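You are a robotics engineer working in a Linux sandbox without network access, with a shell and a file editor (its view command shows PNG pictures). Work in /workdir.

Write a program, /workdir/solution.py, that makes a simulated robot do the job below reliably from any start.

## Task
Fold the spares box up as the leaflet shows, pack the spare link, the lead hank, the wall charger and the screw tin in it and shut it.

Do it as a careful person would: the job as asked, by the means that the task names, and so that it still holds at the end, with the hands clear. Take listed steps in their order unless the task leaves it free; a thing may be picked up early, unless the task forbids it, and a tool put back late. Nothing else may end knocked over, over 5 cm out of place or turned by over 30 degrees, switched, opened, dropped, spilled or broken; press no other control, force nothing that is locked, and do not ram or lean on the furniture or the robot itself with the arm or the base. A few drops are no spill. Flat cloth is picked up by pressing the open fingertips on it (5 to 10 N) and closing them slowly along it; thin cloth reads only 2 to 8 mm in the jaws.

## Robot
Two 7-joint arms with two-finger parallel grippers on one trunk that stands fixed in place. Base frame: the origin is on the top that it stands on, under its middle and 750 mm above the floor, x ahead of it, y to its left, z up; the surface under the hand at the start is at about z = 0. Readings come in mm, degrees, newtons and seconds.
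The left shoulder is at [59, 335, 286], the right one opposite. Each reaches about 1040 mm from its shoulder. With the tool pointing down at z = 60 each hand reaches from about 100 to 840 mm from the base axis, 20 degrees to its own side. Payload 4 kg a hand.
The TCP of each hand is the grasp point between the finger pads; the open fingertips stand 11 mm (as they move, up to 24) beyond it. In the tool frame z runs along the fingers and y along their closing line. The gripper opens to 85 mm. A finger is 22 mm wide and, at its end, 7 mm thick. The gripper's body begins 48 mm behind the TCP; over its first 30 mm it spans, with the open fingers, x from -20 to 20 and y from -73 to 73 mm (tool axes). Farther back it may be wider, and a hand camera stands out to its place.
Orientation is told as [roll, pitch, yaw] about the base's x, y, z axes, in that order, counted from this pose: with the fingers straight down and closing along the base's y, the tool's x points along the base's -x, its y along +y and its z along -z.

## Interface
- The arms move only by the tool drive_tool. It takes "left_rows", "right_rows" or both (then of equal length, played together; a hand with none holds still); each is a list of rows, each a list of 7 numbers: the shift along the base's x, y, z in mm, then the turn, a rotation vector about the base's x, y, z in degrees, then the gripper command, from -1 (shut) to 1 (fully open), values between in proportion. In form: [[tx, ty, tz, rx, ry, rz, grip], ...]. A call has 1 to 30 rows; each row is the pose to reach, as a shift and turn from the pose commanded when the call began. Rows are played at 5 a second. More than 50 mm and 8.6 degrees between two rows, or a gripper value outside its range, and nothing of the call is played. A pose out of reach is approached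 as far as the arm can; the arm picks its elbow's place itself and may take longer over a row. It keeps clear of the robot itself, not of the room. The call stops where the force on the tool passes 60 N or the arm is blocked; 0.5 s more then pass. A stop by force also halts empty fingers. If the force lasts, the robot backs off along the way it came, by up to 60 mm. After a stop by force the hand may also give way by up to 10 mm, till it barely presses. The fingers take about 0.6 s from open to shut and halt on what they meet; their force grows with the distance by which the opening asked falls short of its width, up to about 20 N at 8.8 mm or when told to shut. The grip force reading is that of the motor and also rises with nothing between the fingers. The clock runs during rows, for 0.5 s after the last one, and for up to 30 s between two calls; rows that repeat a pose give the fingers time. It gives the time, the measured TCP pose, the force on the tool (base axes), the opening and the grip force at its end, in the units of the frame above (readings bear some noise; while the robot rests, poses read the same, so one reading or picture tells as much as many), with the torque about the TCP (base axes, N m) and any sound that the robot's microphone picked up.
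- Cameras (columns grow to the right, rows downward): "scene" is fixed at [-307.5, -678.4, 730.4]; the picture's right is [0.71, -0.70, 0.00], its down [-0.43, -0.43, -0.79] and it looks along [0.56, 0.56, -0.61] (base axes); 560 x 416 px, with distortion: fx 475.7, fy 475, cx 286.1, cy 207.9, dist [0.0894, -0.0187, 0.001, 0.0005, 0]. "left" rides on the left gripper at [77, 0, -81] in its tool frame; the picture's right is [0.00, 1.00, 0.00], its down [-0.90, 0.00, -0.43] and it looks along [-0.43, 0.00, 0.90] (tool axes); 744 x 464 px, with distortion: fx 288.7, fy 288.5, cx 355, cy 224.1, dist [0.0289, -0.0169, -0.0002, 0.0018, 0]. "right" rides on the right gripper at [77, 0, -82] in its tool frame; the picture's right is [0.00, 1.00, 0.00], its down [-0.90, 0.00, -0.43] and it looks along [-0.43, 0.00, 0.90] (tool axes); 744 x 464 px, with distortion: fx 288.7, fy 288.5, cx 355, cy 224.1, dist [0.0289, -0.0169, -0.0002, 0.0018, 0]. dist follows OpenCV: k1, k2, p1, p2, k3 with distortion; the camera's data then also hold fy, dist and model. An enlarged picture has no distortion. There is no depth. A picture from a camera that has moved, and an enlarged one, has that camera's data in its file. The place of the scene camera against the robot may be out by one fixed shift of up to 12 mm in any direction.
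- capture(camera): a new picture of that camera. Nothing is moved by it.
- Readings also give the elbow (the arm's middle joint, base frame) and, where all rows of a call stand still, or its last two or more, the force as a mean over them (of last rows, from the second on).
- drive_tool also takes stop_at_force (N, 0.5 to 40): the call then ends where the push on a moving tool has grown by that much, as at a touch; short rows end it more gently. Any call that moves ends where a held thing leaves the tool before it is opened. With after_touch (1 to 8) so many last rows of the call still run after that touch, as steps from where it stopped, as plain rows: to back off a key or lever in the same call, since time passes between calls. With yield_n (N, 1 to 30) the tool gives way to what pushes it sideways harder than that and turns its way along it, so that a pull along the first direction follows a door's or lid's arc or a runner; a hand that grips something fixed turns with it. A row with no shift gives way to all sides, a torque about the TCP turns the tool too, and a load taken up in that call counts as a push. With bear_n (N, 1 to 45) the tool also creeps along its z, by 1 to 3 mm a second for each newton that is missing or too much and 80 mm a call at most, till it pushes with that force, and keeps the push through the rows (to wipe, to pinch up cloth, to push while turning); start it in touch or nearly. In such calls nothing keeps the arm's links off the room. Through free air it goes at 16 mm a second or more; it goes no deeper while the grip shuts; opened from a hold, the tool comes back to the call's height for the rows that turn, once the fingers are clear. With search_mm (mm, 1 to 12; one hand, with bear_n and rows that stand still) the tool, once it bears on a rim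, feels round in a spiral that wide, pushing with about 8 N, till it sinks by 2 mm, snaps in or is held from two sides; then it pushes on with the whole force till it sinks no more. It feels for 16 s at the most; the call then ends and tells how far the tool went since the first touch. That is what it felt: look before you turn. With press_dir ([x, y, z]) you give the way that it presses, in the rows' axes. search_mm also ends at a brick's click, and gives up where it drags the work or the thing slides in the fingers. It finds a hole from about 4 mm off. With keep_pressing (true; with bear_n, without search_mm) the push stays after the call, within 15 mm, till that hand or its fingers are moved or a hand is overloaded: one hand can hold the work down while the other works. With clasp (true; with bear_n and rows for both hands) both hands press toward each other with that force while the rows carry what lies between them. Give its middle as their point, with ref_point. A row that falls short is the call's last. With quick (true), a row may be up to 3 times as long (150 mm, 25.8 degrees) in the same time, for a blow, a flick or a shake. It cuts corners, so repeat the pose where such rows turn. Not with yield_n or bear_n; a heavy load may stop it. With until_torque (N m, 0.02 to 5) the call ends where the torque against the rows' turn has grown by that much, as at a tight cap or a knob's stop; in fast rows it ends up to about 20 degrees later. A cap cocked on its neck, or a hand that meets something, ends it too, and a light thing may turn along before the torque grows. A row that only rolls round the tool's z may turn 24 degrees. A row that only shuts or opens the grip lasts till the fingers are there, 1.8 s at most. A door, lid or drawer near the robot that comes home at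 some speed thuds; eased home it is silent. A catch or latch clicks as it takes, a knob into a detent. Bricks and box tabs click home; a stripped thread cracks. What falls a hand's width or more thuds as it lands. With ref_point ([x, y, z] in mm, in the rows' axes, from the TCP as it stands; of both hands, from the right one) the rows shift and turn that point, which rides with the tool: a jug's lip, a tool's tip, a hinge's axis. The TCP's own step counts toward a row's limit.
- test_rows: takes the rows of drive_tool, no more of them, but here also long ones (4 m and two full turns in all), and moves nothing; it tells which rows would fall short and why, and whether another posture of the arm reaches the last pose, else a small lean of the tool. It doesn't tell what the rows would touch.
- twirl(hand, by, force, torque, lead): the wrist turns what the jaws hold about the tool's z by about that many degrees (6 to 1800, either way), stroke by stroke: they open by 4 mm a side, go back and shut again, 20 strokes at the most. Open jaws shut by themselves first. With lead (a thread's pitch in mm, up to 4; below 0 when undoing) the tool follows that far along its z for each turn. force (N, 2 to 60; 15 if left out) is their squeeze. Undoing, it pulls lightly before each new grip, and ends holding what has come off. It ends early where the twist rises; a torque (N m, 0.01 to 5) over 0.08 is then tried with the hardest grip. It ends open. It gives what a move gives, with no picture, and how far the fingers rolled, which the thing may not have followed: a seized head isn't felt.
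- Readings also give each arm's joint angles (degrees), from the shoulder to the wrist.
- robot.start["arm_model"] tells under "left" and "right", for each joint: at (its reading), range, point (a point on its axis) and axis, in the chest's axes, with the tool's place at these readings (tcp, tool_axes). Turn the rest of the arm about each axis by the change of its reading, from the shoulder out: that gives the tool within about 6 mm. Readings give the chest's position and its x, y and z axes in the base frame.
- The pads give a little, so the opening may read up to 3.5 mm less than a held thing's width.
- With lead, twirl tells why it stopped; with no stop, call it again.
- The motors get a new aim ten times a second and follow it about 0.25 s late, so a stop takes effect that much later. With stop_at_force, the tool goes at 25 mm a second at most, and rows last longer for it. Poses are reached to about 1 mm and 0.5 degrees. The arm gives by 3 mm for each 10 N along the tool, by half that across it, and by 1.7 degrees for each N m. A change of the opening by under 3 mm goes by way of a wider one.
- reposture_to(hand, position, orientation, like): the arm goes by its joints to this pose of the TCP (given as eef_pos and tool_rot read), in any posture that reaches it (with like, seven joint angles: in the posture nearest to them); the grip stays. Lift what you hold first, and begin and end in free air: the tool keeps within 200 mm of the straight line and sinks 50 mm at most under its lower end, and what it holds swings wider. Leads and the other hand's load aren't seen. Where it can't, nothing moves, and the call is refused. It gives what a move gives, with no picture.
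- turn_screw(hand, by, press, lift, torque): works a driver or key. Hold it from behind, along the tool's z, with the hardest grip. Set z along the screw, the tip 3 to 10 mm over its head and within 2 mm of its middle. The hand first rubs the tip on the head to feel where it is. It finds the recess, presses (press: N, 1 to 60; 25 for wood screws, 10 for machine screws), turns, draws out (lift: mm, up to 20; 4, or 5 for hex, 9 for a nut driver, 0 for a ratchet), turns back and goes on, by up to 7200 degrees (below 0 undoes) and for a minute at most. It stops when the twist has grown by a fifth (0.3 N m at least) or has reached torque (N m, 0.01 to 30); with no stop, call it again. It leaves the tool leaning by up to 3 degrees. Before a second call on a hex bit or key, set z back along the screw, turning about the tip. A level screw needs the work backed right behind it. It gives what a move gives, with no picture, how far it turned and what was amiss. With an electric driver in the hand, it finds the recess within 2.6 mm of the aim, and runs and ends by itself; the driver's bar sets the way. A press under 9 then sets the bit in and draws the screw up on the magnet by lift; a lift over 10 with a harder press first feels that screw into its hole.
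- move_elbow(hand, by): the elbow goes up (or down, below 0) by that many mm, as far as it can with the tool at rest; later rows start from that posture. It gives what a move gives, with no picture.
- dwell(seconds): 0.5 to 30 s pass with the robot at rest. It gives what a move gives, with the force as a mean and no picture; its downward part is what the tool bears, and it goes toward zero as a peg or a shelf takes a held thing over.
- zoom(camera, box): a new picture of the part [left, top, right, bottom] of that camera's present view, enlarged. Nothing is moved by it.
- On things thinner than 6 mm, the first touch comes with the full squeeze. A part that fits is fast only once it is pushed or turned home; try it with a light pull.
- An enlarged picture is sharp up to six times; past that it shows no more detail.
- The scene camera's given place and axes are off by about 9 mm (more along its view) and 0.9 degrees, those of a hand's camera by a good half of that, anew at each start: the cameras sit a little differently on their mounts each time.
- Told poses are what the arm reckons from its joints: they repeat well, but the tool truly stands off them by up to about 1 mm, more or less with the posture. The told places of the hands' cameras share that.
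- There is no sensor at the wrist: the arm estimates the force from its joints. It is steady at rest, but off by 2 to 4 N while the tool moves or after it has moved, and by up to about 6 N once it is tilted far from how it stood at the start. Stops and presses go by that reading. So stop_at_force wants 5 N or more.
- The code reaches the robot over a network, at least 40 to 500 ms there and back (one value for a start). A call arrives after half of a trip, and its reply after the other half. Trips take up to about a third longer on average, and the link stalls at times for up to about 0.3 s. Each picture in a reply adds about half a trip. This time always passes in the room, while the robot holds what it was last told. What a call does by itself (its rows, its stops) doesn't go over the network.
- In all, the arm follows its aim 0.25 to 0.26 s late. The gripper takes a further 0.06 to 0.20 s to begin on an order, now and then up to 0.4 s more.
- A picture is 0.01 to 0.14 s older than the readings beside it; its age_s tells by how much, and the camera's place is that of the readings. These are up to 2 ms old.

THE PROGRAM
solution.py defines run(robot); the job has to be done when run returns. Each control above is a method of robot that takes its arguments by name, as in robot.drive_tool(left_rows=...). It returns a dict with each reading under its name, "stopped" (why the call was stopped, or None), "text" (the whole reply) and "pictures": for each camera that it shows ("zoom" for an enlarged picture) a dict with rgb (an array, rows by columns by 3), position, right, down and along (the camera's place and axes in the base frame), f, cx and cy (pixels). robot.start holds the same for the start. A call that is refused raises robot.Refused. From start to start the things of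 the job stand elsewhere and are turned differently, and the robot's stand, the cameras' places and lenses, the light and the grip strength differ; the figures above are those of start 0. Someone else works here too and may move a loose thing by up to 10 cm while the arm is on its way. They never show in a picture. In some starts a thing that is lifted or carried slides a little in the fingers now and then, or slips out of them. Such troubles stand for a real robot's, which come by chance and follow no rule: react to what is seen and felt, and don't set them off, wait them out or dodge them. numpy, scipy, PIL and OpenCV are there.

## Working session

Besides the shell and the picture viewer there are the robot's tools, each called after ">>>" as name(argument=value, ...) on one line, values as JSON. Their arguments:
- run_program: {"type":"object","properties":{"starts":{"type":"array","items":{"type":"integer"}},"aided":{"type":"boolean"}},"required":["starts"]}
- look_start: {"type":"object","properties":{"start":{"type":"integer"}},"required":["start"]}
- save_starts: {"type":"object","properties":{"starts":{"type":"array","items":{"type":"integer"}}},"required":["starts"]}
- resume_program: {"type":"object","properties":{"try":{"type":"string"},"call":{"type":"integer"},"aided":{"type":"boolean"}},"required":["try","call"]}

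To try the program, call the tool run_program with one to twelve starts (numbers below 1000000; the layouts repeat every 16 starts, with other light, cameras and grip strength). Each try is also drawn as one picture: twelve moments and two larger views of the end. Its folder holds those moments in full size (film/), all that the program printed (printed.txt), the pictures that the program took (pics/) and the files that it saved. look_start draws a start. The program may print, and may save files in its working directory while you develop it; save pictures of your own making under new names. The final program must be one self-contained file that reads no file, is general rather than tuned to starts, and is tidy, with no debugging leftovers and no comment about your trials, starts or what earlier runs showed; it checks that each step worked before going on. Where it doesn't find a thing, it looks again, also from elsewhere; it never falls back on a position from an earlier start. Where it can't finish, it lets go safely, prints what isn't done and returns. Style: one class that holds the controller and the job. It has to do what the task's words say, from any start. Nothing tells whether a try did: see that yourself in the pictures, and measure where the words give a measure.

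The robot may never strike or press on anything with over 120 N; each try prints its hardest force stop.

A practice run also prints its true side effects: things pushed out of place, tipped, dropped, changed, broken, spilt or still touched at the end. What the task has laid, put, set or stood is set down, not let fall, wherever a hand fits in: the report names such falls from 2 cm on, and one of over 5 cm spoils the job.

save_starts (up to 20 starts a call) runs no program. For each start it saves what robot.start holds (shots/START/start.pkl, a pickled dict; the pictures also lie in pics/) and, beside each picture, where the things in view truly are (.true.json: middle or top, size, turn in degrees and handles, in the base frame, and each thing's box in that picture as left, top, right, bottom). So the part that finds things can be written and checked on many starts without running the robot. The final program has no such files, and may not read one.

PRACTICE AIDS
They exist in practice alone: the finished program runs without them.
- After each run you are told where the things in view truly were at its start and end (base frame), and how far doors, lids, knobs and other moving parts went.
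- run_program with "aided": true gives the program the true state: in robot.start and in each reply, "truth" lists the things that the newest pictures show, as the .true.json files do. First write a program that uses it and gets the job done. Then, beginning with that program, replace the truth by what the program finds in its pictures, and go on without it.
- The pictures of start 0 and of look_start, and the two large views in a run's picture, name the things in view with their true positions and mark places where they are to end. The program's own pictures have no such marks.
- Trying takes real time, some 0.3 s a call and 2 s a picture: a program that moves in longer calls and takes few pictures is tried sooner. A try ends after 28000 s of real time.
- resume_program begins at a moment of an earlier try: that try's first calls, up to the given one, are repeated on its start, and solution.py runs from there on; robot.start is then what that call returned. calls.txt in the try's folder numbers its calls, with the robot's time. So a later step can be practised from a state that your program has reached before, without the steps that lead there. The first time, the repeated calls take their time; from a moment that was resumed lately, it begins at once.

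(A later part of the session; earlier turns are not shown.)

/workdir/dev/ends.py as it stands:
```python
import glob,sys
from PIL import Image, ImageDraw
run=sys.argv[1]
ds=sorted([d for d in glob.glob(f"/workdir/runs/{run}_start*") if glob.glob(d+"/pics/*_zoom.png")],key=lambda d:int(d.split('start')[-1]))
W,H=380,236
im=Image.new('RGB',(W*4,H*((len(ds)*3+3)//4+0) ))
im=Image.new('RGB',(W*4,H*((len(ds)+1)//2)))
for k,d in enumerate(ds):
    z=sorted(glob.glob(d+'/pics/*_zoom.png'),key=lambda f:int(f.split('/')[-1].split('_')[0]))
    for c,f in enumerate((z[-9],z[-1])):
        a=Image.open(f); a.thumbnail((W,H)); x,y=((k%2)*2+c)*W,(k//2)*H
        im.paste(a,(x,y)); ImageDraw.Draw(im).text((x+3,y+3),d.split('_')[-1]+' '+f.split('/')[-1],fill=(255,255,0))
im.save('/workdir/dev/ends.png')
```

>>> run_program(starts=[257,240,245,246,247,249,250,253])

```text
start 257: the program ran to its end; ended at 1386 s after 575 calls; force stops 0; side effects: none; picture: runs/104_start257/film.png
truly, at the start (base frame, mm): spares box middle [194.0, 44.0, 2.0], turned -90.0 degrees; spare link middle [9.0, 217.0, 8.0], turned 17.0 degrees; spares box inside top [196.0, 44.0, 3.0], turned -90.0 degrees; lead hank middle [254.0, 259.0, 11.0], turned 26.0 degrees; wall charger middle [68.0, -147.0, 11.0], turned -50.0 degrees; screw tin middle [149.0, -161.0, 9.0], turned -74.0 degrees; spares box right lid wing middle [363.0, -63.0, 2.0], turned to 0.0 degrees (shut 90.0, open 0.0); spares box lid middle [361.0, 43.0, 2.0], turned to -0.0 degrees (shut 90.0, open 0.0); spares box lid flap middle [437.0, 43.0, 2.0], turned to 0.0 degrees (shut 90.0, open 0.0); spares box right back ear middle [279.0, -71.0, 2.0], turned to 0.0 degrees (shut 90.0, open 0.0); spares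 box back wall middle [280.0, 44.0, 2.0], turned to -0.0 degrees (shut 90.0, open 0.0); spares box left lid wing middle [364.0, 149.0, 2.0], turned to 0.0 degrees (shut 90.0, open 0.0); spares box right side middle [194.0, -71.0, 2.0], turned to 0.0 degrees (shut 90.0, open 0.0); spares box left back ear middle [280.0, 159.0, 2.0], turned to 0.0 degrees (shut 90.0, open 0.0); box leaflet middle [340.0, -305.0, 133.0], turned -92.0 degrees; spares box left side middle [195.0, 160.0, 2.0], turned to 0.0 degrees (shut 90.0, open 0.0)
truly, at the end (base frame, mm): spares box middle [212.0, 45.0, 2.0], turned -89.0 degrees; spares box inside top [214.0, 45.0, 3.0], turned -89.0 degrees; box leaflet middle [340.0, -305.0, 133.0], turned -92.0 degrees; spares box left lid wing middle [213.0, 138.0, 25.0], turned to 86.9 degrees (shut 90.0, open 0.0); spares box left side middle [210.0, 142.0, 21.0], turned to 89.4 degrees (shut 90.0, open 0.0); spares box lid middle [217.0, 45.0, 39.0], turned to 90.0 degrees (shut 90.0, open 0.0); spares box wall top middle [149.0, 44.0, 40.0], turned to 86.7 degrees (shut 90.0, open 0.0); spares box right lid wing middle [217.0, -47.0, 25.0], turned to 86.8 degrees (shut 90.0, open 0.0); spares box right side middle [215.0, -51.0, 21.0], turned to 88.9 degrees (shut 90.0, open 0.0); spares box lid flap middle [156.0, 44.0, 23.0], turned to 90.9 degrees (shut 90.0, open 0.0); spares box inner wall middle [153.0, 44.0, 21.0], turned to 92.2 degrees (shut 90.0, open 0.0); spares box back wall middle [279.0, 47.0, 21.0], turned to 90.7 degrees (shut 90.0, open 0.0); spares box front wall middle [146.0, 44.0, 21.0], turned to 89.2 degrees (shut 90.0, open 0.0); spares box right front ear middle [151.0, -29.0, 21.0], turned to 89.5 degrees (shut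 90.0, open 0.0); spares box right back ear middle [277.0, -28.0, 21.0], turned to 90.0 degrees (shut 90.0, open 0.0)
truly, parts that move: spares box right lid wing turns from 90 (shut) to 0 (open) degrees: 0 at the start, 0 to 95.3 on the way, 86.8 at the end; spares box lid turns from 90 (shut) to 0 (open) degrees: -0 at the start, -0.1 to 90 on the way, 90 at the end; spares box lid flap turns from 90 (shut) to 0 (open) degrees: 0 at the start, 0 to 172 on the way, 90.9 at the end; spares box right back ear turns from 90 (shut) to 0 (open) degrees: 0 at the start, -77.5 to 172 on the way, 90 at the end; spares box back wall turns from 90 (shut) to 0 (open) degrees: -0 at the start, -0.3 to 90.7 on the way, 90.7 at the end; spares box left lid wing turns from 90 (shut) to 0 (open) degrees: 0 at the start, 0 to 92.3 on the way, 86.9 at the end; spares box right side turns from 90 (shut) to 0 (open) degrees: 0 at the start, -0.1 to 160.5 on the way, 88.9 at the end; spares box left back ear turns from 90 (shut) to 0 (open) degrees: 0 at the start, -74.2 to 172 on the way, 90.1 at the end
While trying to pack the spare link: the hand has missed the spare link.
While trying to pack the wall charger: the hand has lost what it held.
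The box is folded, packed and shut.

start 240: the program ran to its end; ended at 1142 s after 512 calls; force stops 0; side effects: none; picture: runs/104_start240/film.png
truly, at the start (base frame, mm): spares box middle [169.0, -8.0, 2.0], turned -86.0 degrees; spare link middle [83.0, 185.0, 8.0], turned 21.0 degrees; spares box inside top [171.0, -8.0, 3.0], turned -86.0 degrees; lead hank middle [213.0, 215.0, 11.0], turned -23.0 degrees; wall charger middle [30.0, -215.0, 11.0], turned -66.0 degrees; screw tin middle [110.0, -235.0, 9.0], turned -73.0 degrees; spares box left lid wing middle [331.0, 109.0, 2.0], turned to 0.0 degrees (shut 90.0, open 0.0); spares box lid flap middle [411.0, 8.0, 2.0], turned to 0.0 degrees (shut 90.0, open 0.0); spares box left back ear middle [246.0, 113.0, 2.0], turned to 0.0 degrees (shut 90.0, open 0.0); spares box lid middle [335.0, 3.0, 2.0], turned to -0.0 degrees (shut 90.0, open 0.0); box leaflet middle [352.0, -423.0, 133.0], turned -91.0 degrees; spares box back wall middle [255.0, -2.0, 2.0], turned to -0.0 degrees (shut 90.0, open 0.0); spares box right lid wing middle [344.0, -103.0, 2.0], turned to 0.0 degrees (shut 90.0, open 0.0); spares box left side middle [162.0, 108.0, 2.0], turned to 0.0 degrees (shut 90.0, open 0.0); spares box right back ear middle [261.0, -118.0, 2.0], turned to 0.0 degrees (shut 90.0, open 0.0); spares box right side middle [176.0, -123.0, 2.0], turned to 0.0 degrees (shut 90.0, open 0.0)
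truly, at the end (base frame, mm): spares box middle [200.0, 35.0, 2.0], turned -90.0 degrees; spares box inside top [201.0, 35.0, 3.0], turned -90.0 degrees; spares box left lid wing middle [201.0, 128.0, 25.0], turned to 86.9 degrees (shut 90.0, open 0.0); spares box left side middle [199.0, 132.0, 21.0], turned to 89.3 degrees (shut 90.0, open 0.0); spares box lid middle [204.0, 35.0, 39.0], turned to 90.1 degrees (shut 90.0, open 0.0); spares box right lid wing middle [202.0, -58.0, 25.0], turned to 86.9 degrees (shut 90.0, open 0.0); spares box right side middle [200.0, -62.0, 21.0], turned to 89.2 degrees (shut 90.0, open 0.0); spares box wall top middle [136.0, 34.0, 40.0], turned to 91.2 degrees (shut 90.0, open 0.0); spares box right back ear middle [263.0, -40.0, 21.0], turned to 90.1 degrees (shut 90.0, open 0.0); spares box back wall middle [266.0, 35.0, 21.0], turned to 90.7 degrees (shut 90.0, open 0.0); spares box lid flap middle [143.0, 34.0, 23.0], turned to 90.2 degrees (shut 90.0, open 0.0); spares box right front ear middle [137.0, -39.0, 21.0], turned to 89.5 degrees (shut 90.0, open 0.0); spares box inner wall middle [140.0, 34.0, 21.0], turned to 87.7 degrees (shut 90.0, open 0.0); spares box front wall middle [133.0, 34.0, 21.0], turned to 89.2 degrees (shut 90.0, open 0.0); box leaflet middle [352.0, -423.0, 133.0], turned -91.0 degrees
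truly, parts that move: spares box left lid wing turns from 90 (shut) to 0 (open) degrees: 0 at the start, 0 to 95.7 on the way, 86.9 at the end; spares box lid flap turns from 90 (shut) to 0 (open) degrees: 0 at the start, 0 to 172 on the way, 90.2 at the end; spares box left back ear turns from 90 (shut) to 0 (open) degrees: 0 at the start, -78.2 to 172 on the way, 90.1 at the end; spares box lid turns from 90 (shut) to 0 (open) degrees: -0 at the start, -0.2 to 90.1 on the way, 90.1 at the end; spares box back wall turns from 90 (shut) to 0 (open) degrees: -0 at the start, -0.3 to 90.7 on the way, 90.7 at the end; spares box right lid wing turns from 90 (shut) to 0 (open) degrees: 0 at the start, 0 to 93.8 on the way, 86.9 at the end; spares box left side turns from 90 (shut) to 0 (open) degrees: 0 at the start, 0 to 160.7 on the way, 89.3 at the end; spares box right back ear turns from 90 (shut) to 0 (open) degrees: 0 at the start, -77.5 to 172 on the way, 90.1 at the end
The box is folded, packed and shut.

start 245: the program ran to its end; ended at 1329 s after 534 calls; force stops 0; side effects: none; picture: runs/104_start245/film.png
truly, at the start (base frame, mm): spares box middle [164.0, -36.0, 2.0], turned -86.0 degrees; spare link middle [17.0, 155.0, 8.0], turned -30.0 degrees; spares box inside top [166.0, -36.0, 3.0], turned -86.0 degrees; lead hank middle [310.0, 140.0, 11.0], turned 21.0 degrees; wall charger middle [10.0, -181.0, 11.0], turned -79.0 degrees; screw tin middle [208.0, -210.0, 9.0], turned -80.0 degrees; box leaflet middle [358.0, -374.0, 133.0], turned -88.0 degrees; spares box left lid wing middle [325.0, 81.0, 2.0], turned to 0.0 degrees (shut 90.0, open 0.0); spares box lid flap middle [406.0, -20.0, 2.0], turned to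 0.0 degrees (shut 90.0, open 0.0); spares box lid middle [330.0, -25.0, 2.0], turned to -0.0 degrees (shut 90.0, open 0.0); spares box left back ear middle [241.0, 85.0, 2.0], turned to 0.0 degrees (shut 90.0, open 0.0); spares box back wall middle [250.0, -30.0, 2.0], turned to -0.0 degrees (shut 90.0, open 0.0); spares box right lid wing middle [340.0, -130.0, 2.0], turned to 0.0 degrees (shut 90.0, open 0.0); spares box right back ear middle [257.0, -145.0, 2.0], turned to 0.0 degrees (shut 90.0, open 0.0); spares box left side middle [156.0, 79.0, 2.0], turned to 0.0 degrees (shut 90.0, open 0.0); spares box right side middle [172.0, -152.0, 2.0], turned to 0.0 degrees (shut 90.0, open 0.0)
truly, at the end (base frame, mm): spares box middle [210.0, 37.0, 2.0], turned -89.0 degrees; spares box inside top [212.0, 37.0, 3.0], turned -89.0 degrees; spares box left lid wing middle [210.0, 130.0, 25.0], turned to 86.7 degrees (shut 90.0, open 0.0); spares box left side middle [208.0, 134.0, 21.0], turned to 88.8 degrees (shut 90.0, open 0.0); spares box lid middle [215.0, 37.0, 39.0], turned to 89.8 degrees (shut 90.0, open 0.0); spares box right lid wing middle [214.0, -56.0, 25.0], turned to 86.9 degrees (shut 90.0, open 0.0); spares box wall top middle [147.0, 36.0, 40.0], turned to 87.9 degrees (shut 90.0, open 0.0); spares box right side middle [212.0, -60.0, 21.0], turned to 89.5 degrees (shut 90.0, open 0.0); box leaflet middle [358.0, -374.0, 133.0], turned -88.0 degrees; spares box lid flap middle [154.0, 36.0, 24.0], turned to 90.9 degrees (shut 90.0, open 0.0); spares box right front ear middle [148.0, -37.0, 21.0], turned to 89.5 degrees (shut 90.0, open 0.0); spares box inner wall middle [150.0, 36.0, 21.0], turned to 91.0 degrees (shut 90.0, open 0.0); spares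 box back wall middle [277.0, 39.0, 21.0], turned to 90.7 degrees (shut 90.0, open 0.0); spares box right back ear middle [275.0, -36.0, 21.0], turned to 90.4 degrees (shut 90.0, open 0.0); spares box front wall middle [143.0, 36.0, 21.0], turned to 89.2 degrees (shut 90.0, open 0.0)
truly, parts that move: spares box left lid wing turns from 90 (shut) to 0 (open) degrees: 0 at the start, 0 to 90.7 on the way, 86.7 at the end; spares box lid flap turns from 90 (shut) to 0 (open) degrees: 0 at the start, 0 to 172 on the way, 90.9 at the end; spares box lid turns from 90 (shut) to 0 (open) degrees: -0 at the start, -0.1 to 89.8 on the way, 89.8 at the end; spares box left back ear turns from 90 (shut) to 0 (open) degrees: 0 at the start, -78.1 to 172 on the way, 90.2 at the end; spares box back wall turns from 90 (shut) to 0 (open) degrees: -0 at the start, -0.4 to 90.7 on the way, 90.7 at the end; spares box right lid wing turns from 90 (shut) to 0 (open) degrees: 0 at the start, 0 to 95.6 on the way, 86.9 at the end; spares box right back ear turns from 90 (shut) to 0 (open) degrees: 0 at the start, -78 to 172 on the way, 90.4 at the end; spares box left side turns from 90 (shut) to 0 (open) degrees: 0 at the start, 0 to 160.6 on the way, 88.8 at the end
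The box is folded, packed and shut.

start 246: the program ran to its end; ended at 1363 s after 549 calls; force stops 0; side effects: none; picture: runs/104_start246/film.png
truly, at the start (base frame, mm): spares box middle [188.0, -25.0, 2.0], turned -79.0 degrees; spare link middle [23.0, 146.0, 8.0], turned 6.0 degrees; spares box inside top [189.0, -24.0, 3.0], turned -79.0 degrees; lead hank middle [211.0, 175.0, 11.0], turned 20.0 degrees; wall charger middle [30.0, -238.0, 11.0], turned -109.0 degrees; screw tin middle [181.0, -269.0, 9.0], turned -112.0 degrees; box leaflet middle [327.0, -409.0, 133.0], turned -91.0 degrees; spares box left lid wing middle [334.0, 111.0, 2.0], turned to 0.0 degrees (shut 90.0, open 0.0); spares box lid middle [351.0, 6.0, 2.0], turned to -0.0 degrees (shut 90.0, open 0.0); spares box lid flap middle [426.0, 20.0, 2.0], turned to 0.0 degrees (shut 90.0, open 0.0); spares box back wall middle [272.0, -9.0, 2.0], turned to -0.0 degrees (shut 90.0, open 0.0); spares box left back ear middle [250.0, 105.0, 2.0], turned to 0.0 degrees (shut 90.0, open 0.0); spares box right lid wing middle [373.0, -97.0, 2.0], turned to 0.0 degrees (shut 90.0, open 0.0); spares box left side middle [166.0, 89.0, 2.0], turned to 0.0 degrees (shut 90.0, open 0.0); spares box right back ear middle [293.0, -122.0, 2.0], turned to 0.0 degrees (shut 90.0, open 0.0); spares box right side middle [209.0, -138.0, 2.0], turned to 0.0 degrees (shut 90.0, open 0.0)
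truly, at the end (base frame, mm): spares box middle [199.0, 35.0, 2.0], turned -89.0 degrees; spares box inside top [200.0, 35.0, 3.0], turned -89.0 degrees; spares box left lid wing middle [199.0, 128.0, 25.0], turned to 86.7 degrees (shut 90.0, open 0.0); spares box left side middle [197.0, 132.0, 21.0], turned to 88.8 degrees (shut 90.0, open 0.0); spares box lid middle [203.0, 35.0, 39.0], turned to 89.7 degrees (shut 90.0, open 0.0); spares box right lid wing middle [203.0, -57.0, 25.0], turned to 86.9 degrees (shut 90.0, open 0.0); spares box right side middle [201.0, -61.0, 21.0], turned to 89.3 degrees (shut 90.0, open 0.0); spares box wall top middle [135.0, 34.0, 40.0], turned to 88.2 degrees (shut 90.0, open 0.0); spares box right back ear middle [263.0, -38.0, 21.0], turned to 90.1 degrees (shut 90.0, open 0.0); box leaflet middle [327.0, -409.0, 133.0], turned -91.0 degrees; spares box back wall middle [265.0, 37.0, 21.0], turned to 90.7 degrees (shut 90.0, open 0.0); spares box lid flap middle [142.0, 34.0, 24.0], turned to 90.7 degrees (shut 90.0, open 0.0); spares box right front ear middle [137.0, -39.0, 21.0], turned to 89.5 degrees (shut 90.0, open 0.0); spares box inner wall middle [139.0, 34.0, 21.0], turned to 90.7 degrees (shut 90.0, open 0.0); spares box front wall middle [132.0, 34.0, 21.0], turned to 89.2 degrees (shut 90.0, open 0.0)
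truly, parts that move: spares box left lid wing turns from 90 (shut) to 0 (open) degrees: 0 at the start, 0 to 90.2 on the way, 86.7 at the end; spares box lid turns from 90 (shut) to 0 (open) degrees: -0 at the start, -0.1 to 89.7 on the way, 89.7 at the end; spares box lid flap turns from 90 (shut) to 0 (open) degrees: 0 at the start, 0 to 172 on the way, 90.7 at the end; spares box back wall turns from 90 (shut) to 0 (open) degrees: -0 at the start, -1 to 90.7 on the way, 90.7 at the end; spares box left back ear turns from 90 (shut) to 0 (open) degrees: 0 at the start, -54.4 to 172 on the way, 90.1 at the end; spares box right lid wing turns from 90 (shut) to 0 (open) degrees: 0 at the start, 0 to 101.1 on the way, 86.9 at the end; spares box left side turns from 90 (shut) to 0 (open) degrees: 0 at the start, 0 to 154.7 on the way, 88.8 at the end; spares box right back ear turns from 90 (shut) to 0 (open) degrees: 0 at the start, -73.3 to 167.6 on the way, 90.1 at the end
While trying to pack the screw tin: the hand has lost what it held.
The box is folded, packed and shut.

start 247: the program ran to its end; ended at 1710 s after 640 calls; force stops 0; side effects: none; picture: runs/104_start247/film.png
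truly, at the start (base frame, mm): spares box middle [188.0, 3.0, 2.0], turned -80.0 degrees; spare link middle [84.0, 210.0, 8.0], turned -21.0 degrees; spares box inside top [189.0, 3.0, 3.0], turned -80.0 degrees; lead hank middle [200.0, 197.0, 11.0], turned -1.0 degrees; wall charger middle [36.0, -210.0, 11.0], turned -76.0 degrees; box leaflet middle [358.0, -408.0, 133.0], turned -90.0 degrees; spares box right lid wing middle [372.0, -74.0, 2.0], turned to 0.0 degrees (shut 90.0, open 0.0); spares box right back ear middle [291.0, -97.0, 2.0], turned to 0.0 degrees (shut 90.0, open 0.0); spares box left lid wing middle [337.0, 135.0, 2.0], turned to 0.0 degrees (shut 90.0, open 0.0); spares box lid middle [352.0, 30.0, 2.0], turned to -0.0 degrees (shut 90.0, open 0.0); spares box lid flap middle [427.0, 43.0, 2.0], turned to 0.0 degrees (shut 90.0, open 0.0); spares box left back ear middle [252.0, 130.0, 2.0], turned to 0.0 degrees (shut 90.0, open 0.0); spares box back wall middle [272.0, 17.0, 2.0], turned to -0.0 degrees (shut 90.0, open 0.0); spares box right side middle [207.0, -111.0, 2.0], turned to 0.0 degrees (shut 90.0, open 0.0); spares box left side middle [169.0, 117.0, 2.0], turned to 0.0 degrees (shut 90.0, open 0.0); spares box right front ear middle [122.0, -126.0, 2.0], turned to 0.0 degrees (shut 90.0, open 0.0)
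truly, at the end (base frame, mm): spares box middle [196.0, 38.0, 2.0], turned -89.0 degrees; spares box inside top [198.0, 38.0, 3.0], turned -89.0 degrees; spares box left lid wing middle [196.0, 130.0, 25.0], turned to 86.8 degrees (shut 90.0, open 0.0); spares box left side middle [194.0, 134.0, 21.0], turned to 89.1 degrees (shut 90.0, open 0.0); spares box lid middle [201.0, 38.0, 39.0], turned to 90.0 degrees (shut 90.0, open 0.0); spares box right lid wing middle [200.0, -55.0, 25.0], turned to 86.8 degrees (shut 90.0, open 0.0); spares box right side middle [198.0, -59.0, 21.0], turned to 88.9 degrees (shut 90.0, open 0.0); spares box wall top middle [133.0, 36.0, 40.0], turned to 90.4 degrees (shut 90.0, open 0.0); spares box back wall middle [263.0, 39.0, 21.0], turned to 90.7 degrees (shut 90.0, open 0.0); spares box right back ear middle [261.0, -36.0, 21.0], turned to 90.1 degrees (shut 90.0, open 0.0); spares box lid flap middle [140.0, 36.0, 23.0], turned to 90.3 degrees (shut 90.0, open 0.0); spares box inner wall middle [136.0, 36.0, 21.0], turned to 88.5 degrees (shut 90.0, open 0.0); spares box right front ear middle [134.0, -37.0, 21.0], turned to 89.5 degrees (shut 90.0, open 0.0); spares box front wall middle [129.0, 36.0, 21.0], turned to 89.2 degrees (shut 90.0, open 0.0); box leaflet middle [358.0, -408.0, 133.0], turned -90.0 degrees
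truly, parts that move: spares box right lid wing turns from 90 (shut) to 0 (open) degrees: 0 at the start, 0 to 89.2 on the way, 86.8 at the end; spares box right back ear turns from 90 (shut) to 0 (open) degrees: 0 at the start, -69.5 to 172 on the way, 90.1 at the end; spares box left lid wing turns from 90 (shut) to 0 (open) degrees: 0 at the start, 0 to 96.7 on the way, 86.8 at the end; spares box lid turns from 90 (shut) to 0 (open) degrees: -0 at the start, -0.2 to 90 on the way, 90 at the end; spares box lid flap turns from 90 (shut) to 0 (open) degrees: 0 at the start, -0.2 to 172 on the way, 90.3 at the end; spares box left back ear turns from 90 (shut) to 0 (open) degrees: 0 at the start, -74.9 to 172 on the way, 90.1 at the end; spares box back wall turns from 90 (shut) to 0 (open) degrees: -0 at the start, -0.5 to 90.7 on the way, 90.7 at the end; spares box right side turns from 90 (shut) to 0 (open) degrees: 0 at the start, 0 to 159.2 on the way, 88.9 at the end
The box is folded, packed and shut.

start 249: the program ran to its end; ended at 1250 s after 538 calls; force stops 0; side effects: none; picture: runs/104_start249/film.png
truly, at the start (base frame, mm): spares box middle [200.0, -16.0, 2.0], turned -96.0 degrees; spare link middle [132.0, 222.0, 8.0], turned 3.0 degrees; spares box inside top [201.0, -16.0, 3.0], turned -96.0 degrees; lead hank middle [270.0, 171.0, 11.0], turned -3.0 degrees; wall charger middle [54.0, -198.0, 11.0], turned -120.0 degrees; box leaflet middle [368.0, -372.0, 133.0], turned -87.0 degrees; spares box left lid wing middle [379.0, 72.0, 2.0], turned to 0.0 degrees (shut 90.0, open 0.0); spares box left back ear middle [296.0, 90.0, 2.0], turned to 0.0 degrees (shut 90.0, open 0.0); spares box lid middle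 [365.0, -33.0, 2.0], turned to -0.0 degrees (shut 90.0, open 0.0); spares box back wall middle [285.0, -25.0, 2.0], turned to -0.0 degrees (shut 90.0, open 0.0); spares box lid flap middle [441.0, -41.0, 2.0], turned to 0.0 degrees (shut 90.0, open 0.0); spares box left side middle [212.0, 99.0, 2.0], turned to 0.0 degrees (shut 90.0, open 0.0); spares box right lid wing middle [357.0, -139.0, 2.0], turned to 0.0 degrees (shut 90.0, open 0.0); spares box right back ear middle [272.0, -140.0, 2.0], turned to 0.0 degrees (shut 90.0, open 0.0); spares box left front ear middle [125.0, 108.0, 2.0], turned to 0.0 degrees (shut 90.0, open 0.0); spares box right side middle [188.0, -131.0, 2.0], turned to 0.0 degrees (shut 90.0, open 0.0)
truly, at the end (base frame, mm): spares box middle [198.0, 36.0, 2.0], turned -90.0 degrees; spares box inside top [200.0, 36.0, 3.0], turned -90.0 degrees; spares box left lid wing middle [200.0, 129.0, 25.0], turned to 86.8 degrees (shut 90.0, open 0.0); spares box left side middle [198.0, 133.0, 21.0], turned to 89.1 degrees (shut 90.0, open 0.0); spares box lid middle [203.0, 36.0, 39.0], turned to 90.0 degrees (shut 90.0, open 0.0); spares box right lid wing middle [201.0, -56.0, 25.0], turned to 86.9 degrees (shut 90.0, open 0.0); spares box right side middle [199.0, -60.0, 21.0], turned to 89.2 degrees (shut 90.0, open 0.0); spares box wall top middle [135.0, 36.0, 40.0], turned to 90.4 degrees (shut 90.0, open 0.0); box leaflet middle [368.0, -372.0, 133.0], turned -87.0 degrees; spares box right back ear middle [262.0, -38.0, 21.0], turned to 90.1 degrees (shut 90.0, open 0.0); spares box back wall middle [265.0, 37.0, 21.0], turned to 90.7 degrees (shut 90.0, open 0.0); spares box lid flap middle [142.0, 36.0, 23.0], turned to 90.3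 degrees (shut 90.0, open 0.0); spares box inner wall middle [138.0, 36.0, 21.0], turned to 88.5 degrees (shut 90.0, open 0.0); spares box right front ear middle [135.0, -37.0, 21.0], turned to 89.5 degrees (shut 90.0, open 0.0); spares box front wall middle [131.0, 36.0, 21.0], turned to 89.2 degrees (shut 90.0, open 0.0)
truly, parts that move: spares box left lid wing turns from 90 (shut) to 0 (open) degrees: 0 at the start, 0 to 102 on the way, 86.8 at the end; spares box left back ear turns from 90 (shut) to 0 (open) degrees: 0 at the start, -77.6 to 172 on the way, 90.1 at the end; spares box lid turns from 90 (shut) to 0 (open) degrees: -0 at the start, -0.2 to 90 on the way, 90 at the end; spares box back wall turns from 90 (shut) to 0 (open) degrees: -0 at the start, -0.3 to 90.7 on the way, 90.7 at the end; spares box lid flap turns from 90 (shut) to 0 (open) degrees: 0 at the start, -0.5 to 172 on the way, 90.3 at the end; spares box left side turns from 90 (shut) to 0 (open) degrees: 0 at the start, 0 to 160.5 on the way, 89.1 at the end; spares box right lid wing turns from 90 (shut) to 0 (open) degrees: 0 at the start, 0 to 102.2 on the way, 86.9 at the end; spares box right back ear turns from 90 (shut) to 0 (open) degrees: 0 at the start, -77.8 to 172 on the way, 90.1 at the end
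The box is folded, packed and shut.

start 250: the program ran to its end; ended at 1670 s after 576 calls; force stops 1, the hardest at 60 N; side effects: none; picture: runs/104_start250/film.png
truly, at the start (base frame, mm): spares box middle [136.0, -2.0, 2.0], turned 92.0 degrees; spare link middle [177.0, -259.0, 8.0], turned -150.0 degrees; spares box inside top [134.0, -2.0, 3.0], turned 92.0 degrees; lead hank middle [41.0, -251.0, 11.0], turned 178.0 degrees; wall charger middle [218.0, 193.0, 11.0], turned 129.0 degrees; screw tin middle [133.0, 185.0, 9.0], turned 99.0 degrees; spares box right front ear middle [219.0, 116.0, 2.0], turned to 0.0 degrees (shut 90.0, open 0.0); spares box inner wall middle [266.0, 2.0, 2.0], turned to 0.0 degrees (shut 90.0, open 0.0); spares box wall top middle [244.0, 1.0, 2.0], turned to -0.0 degrees (shut 90.0, open 0.0); spares box front wall middle [222.0, 0.0, 2.0], turned to -0.0 degrees (shut 90.0, open 0.0); spares box left front ear middle [226.0, -115.0, 2.0], turned to 0.0 degrees (shut 90.0, open 0.0); spares box right side middle [133.0, 113.0, 2.0], turned to 0.0 degrees (shut 90.0, open 0.0)
truly, at the end (base frame, mm): spares box middle [209.0, 37.0, 2.0], turned -89.0 degrees; spares box inside top [210.0, 37.0, 3.0], turned -89.0 degrees; spares box left lid wing middle [209.0, 130.0, 25.0], turned to 86.8 degrees (shut 90.0, open 0.0); spares box left side middle [207.0, 134.0, 21.0], turned to 89.1 degrees (shut 90.0, open 0.0); spares box lid middle [213.0, 37.0, 39.0], turned to 90.1 degrees (shut 90.0, open 0.0); spares box right lid wing middle [212.0, -55.0, 25.0], turned to 86.8 degrees (shut 90.0, open 0.0); spares box wall top middle [145.0, 36.0, 40.0], turned to 88.3 degrees (shut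 90.0, open 0.0); spares box right side middle [210.0, -60.0, 21.0], turned to 89.0 degrees (shut 90.0, open 0.0); spares box lid flap middle [152.0, 36.0, 23.0], turned to 91.9 degrees (shut 90.0, open 0.0); spares box inner wall middle [149.0, 36.0, 21.0], turned to 90.7 degrees (shut 90.0, open 0.0); spares box back wall middle [275.0, 38.0, 21.0], turned to 90.7 degrees (shut 90.0, open 0.0); spares box right back ear middle [273.0, -37.0, 21.0], turned to 90.3 degrees (shut 90.0, open 0.0); spares box right front ear middle [146.0, -37.0, 21.0], turned to 89.5 degrees (shut 90.0, open 0.0); spares box front wall middle [142.0, 36.0, 21.0], turned to 89.2 degrees (shut 90.0, open 0.0)
truly, parts that move: spares box right front ear turns from 90 (shut) to 0 (open) degrees: 0 at the start, -72.9 to 163.3 on the way, 89.5 at the end; spares box inner wall turns from 90 (shut) to 0 (open) degrees: 0 at the start, 0 to 151.5 on the way, 90.7 at the end; spares box wall top turns from 90 (shut) to 0 (open) degrees: -0 at the start, -0 to 91.3 on the way, 88.3 at the end; spares box front wall turns from 90 (shut) to 0 (open) degrees: -0 at the start, -0.2 to 90.8 on the way, 89.2 at the end; spares box left front ear turns from 90 (shut) to 0 (open) degrees: 0 at the start, -78.7 to 166.7 on the way, 89.5 at the end; spares box right side turns from 90 (shut) to 0 (open) degrees: 0 at the start, 0 to 160 on the way, 89 at the end; spares box left side turns from 90 (shut) to 0 (open) degrees: 0 at the start, 0 to 160.8 on the way, 89.1 at the end; spares box left back ear turns from 90 (shut) to 0 (open) degrees: 0 at the start, -78.6 to 172 on the way, 90.3 at the end
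While trying to fold the inner wall: stopped in row 3 (right hand): the force on the tool passed its limit at 60 N (the readings are from after the stop); the commanded pose is now the measured one.
The box is folded, packed and shut.

start 253: the program ran to its end; ended at 1300 s after 552 calls; force stops 0; side effects: none; picture: runs/104_start253/film.png
truly, at the start (base frame, mm): spares box middle [190.0, -43.0, 2.0], turned -70.0 degrees; spare link middle [65.0, 154.0, 8.0], turned 12.0 degrees; spares box inside top [192.0, -43.0, 3.0], turned -70.0 degrees; lead hank middle [247.0, 180.0, 11.0], turned 1.0 degrees; wall charger middle [-1.0, -185.0, 11.0], turned -109.0 degrees; screw tin middle [169.0, -275.0, 9.0], turned -112.0 degrees; box leaflet middle [318.0, -416.0, 133.0], turned -92.0 degrees; spares box lid flap middle [418.0, 39.0, 2.0], turned to 0.0 degrees (shut 90.0, open 0.0); spares box lid middle [347.0, 13.0, 2.0], turned to -0.0 degrees (shut 90.0, open 0.0); spares box left lid wing middle [313.0, 114.0, 2.0], turned to 0.0 degrees (shut 90.0, open 0.0); spares box back wall middle [271.0, -14.0, 2.0], turned to -0.0 degrees (shut 90.0, open 0.0); spares box left back ear middle [231.0, 94.0, 2.0], turned to 0.0 degrees (shut 90.0, open 0.0); spares box right lid wing middle [385.0, -86.0, 2.0], turned to 0.0 degrees (shut 90.0, open 0.0); spares box right back ear middle [310.0, -123.0, 2.0], turned to 0.0 degrees (shut 90.0, open 0.0); spares box right side middle [230.0, -152.0, 2.0], turned to 0.0 degrees (shut 90.0, open 0.0); spares box left side middle [151.0, 65.0, 2.0], turned to 0.0 degrees (shut 90.0, open 0.0)
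truly, at the end (base frame, mm): spares box middle [211.0, 37.0, 2.0], turned -88.0 degrees; spares box inside top [213.0, 37.0, 3.0], turned -88.0 degrees; spares box left lid wing middle [210.0, 129.0, 25.0], turned to 86.8 degrees (shut 90.0, open 0.0); spares box left side middle [207.0, 133.0, 21.0], turned to 89.1 degrees (shut 90.0, open 0.0); spares box lid middle [215.0, 37.0, 39.0], turned to 90.2 degrees (shut 90.0, open 0.0); spares box right lid wing middle [216.0, -56.0, 25.0], turned to 87.0 degrees (shut 90.0, open 0.0); spares box wall top middle [147.0, 34.0, 40.0], turned to 90.5 degrees (shut 90.0, open 0.0); spares box right side middle [214.0, -60.0, 21.0], turned to 89.7 degrees (shut 90.0, open 0.0); spares box lid flap middle [155.0, 35.0, 23.0], turned to 90.8 degrees (shut 90.0, open 0.0); box leaflet middle [318.0, -416.0, 133.0], turned -92.0 degrees; spares box right front ear middle [150.0, -39.0, 21.0], turned to 89.5 degrees (shut 90.0, open 0.0); spares box back wall middle [277.0, 39.0, 21.0], turned to 90.7 degrees (shut 90.0, open 0.0); spares box inner wall middle [151.0, 35.0, 21.0], turned to 88.4 degrees (shut 90.0, open 0.0); spares box front wall middle [144.0, 34.0, 21.0], turned to 89.2 degrees (shut 90.0, open 0.0); spares box right back ear middle [277.0, -36.0, 20.0], turned to 90.1 degrees (shut 90.0, open 0.0)
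truly, parts that move: spares box lid flap turns from 90 (shut) to 0 (open) degrees: 0 at the start, 0 to 172 on the way, 90.8 at the end; spares box lid turns from 90 (shut) to 0 (open) degrees: -0 at the start, -0.1 to 90.2 on the way, 90.2 at the end; spares box left lid wing turns from 90 (shut) to 0 (open) degrees: 0 at the start, 0 to 89.7 on the way, 86.8 at the end; spares box back wall turns from 90 (shut) to 0 (open) degrees: -0 at the start, -0.5 to 90.7 on the way, 90.7 at the end; spares box left back ear turns from 90 (shut) to 0 (open) degrees: 0 at the start, -77.3 to 172 on the way, 90.1 at the end; spares box right lid wing turns from 90 (shut) to 0 (open) degrees: 0 at the start, 0 to 100.7 on the way, 87 at the end; spares box right back ear turns from 90 (shut) to 0 (open) degrees: 0 at the start, -77.8 to 172 on the way, 90.1 at the end; spares box right side turns from 90 (shut) to 0 (open) degrees: 0 at the start, 0 to 160.6 on the way, 89.7 at the end
The box is folded, packed and shut.
```

```bash
cd /workdir; cmp solution.py src_bak12/final_v6.py && echo same; python3 dev/ends.py 104; wc -l solution.py
```

```text
same
1685 solution.py
```

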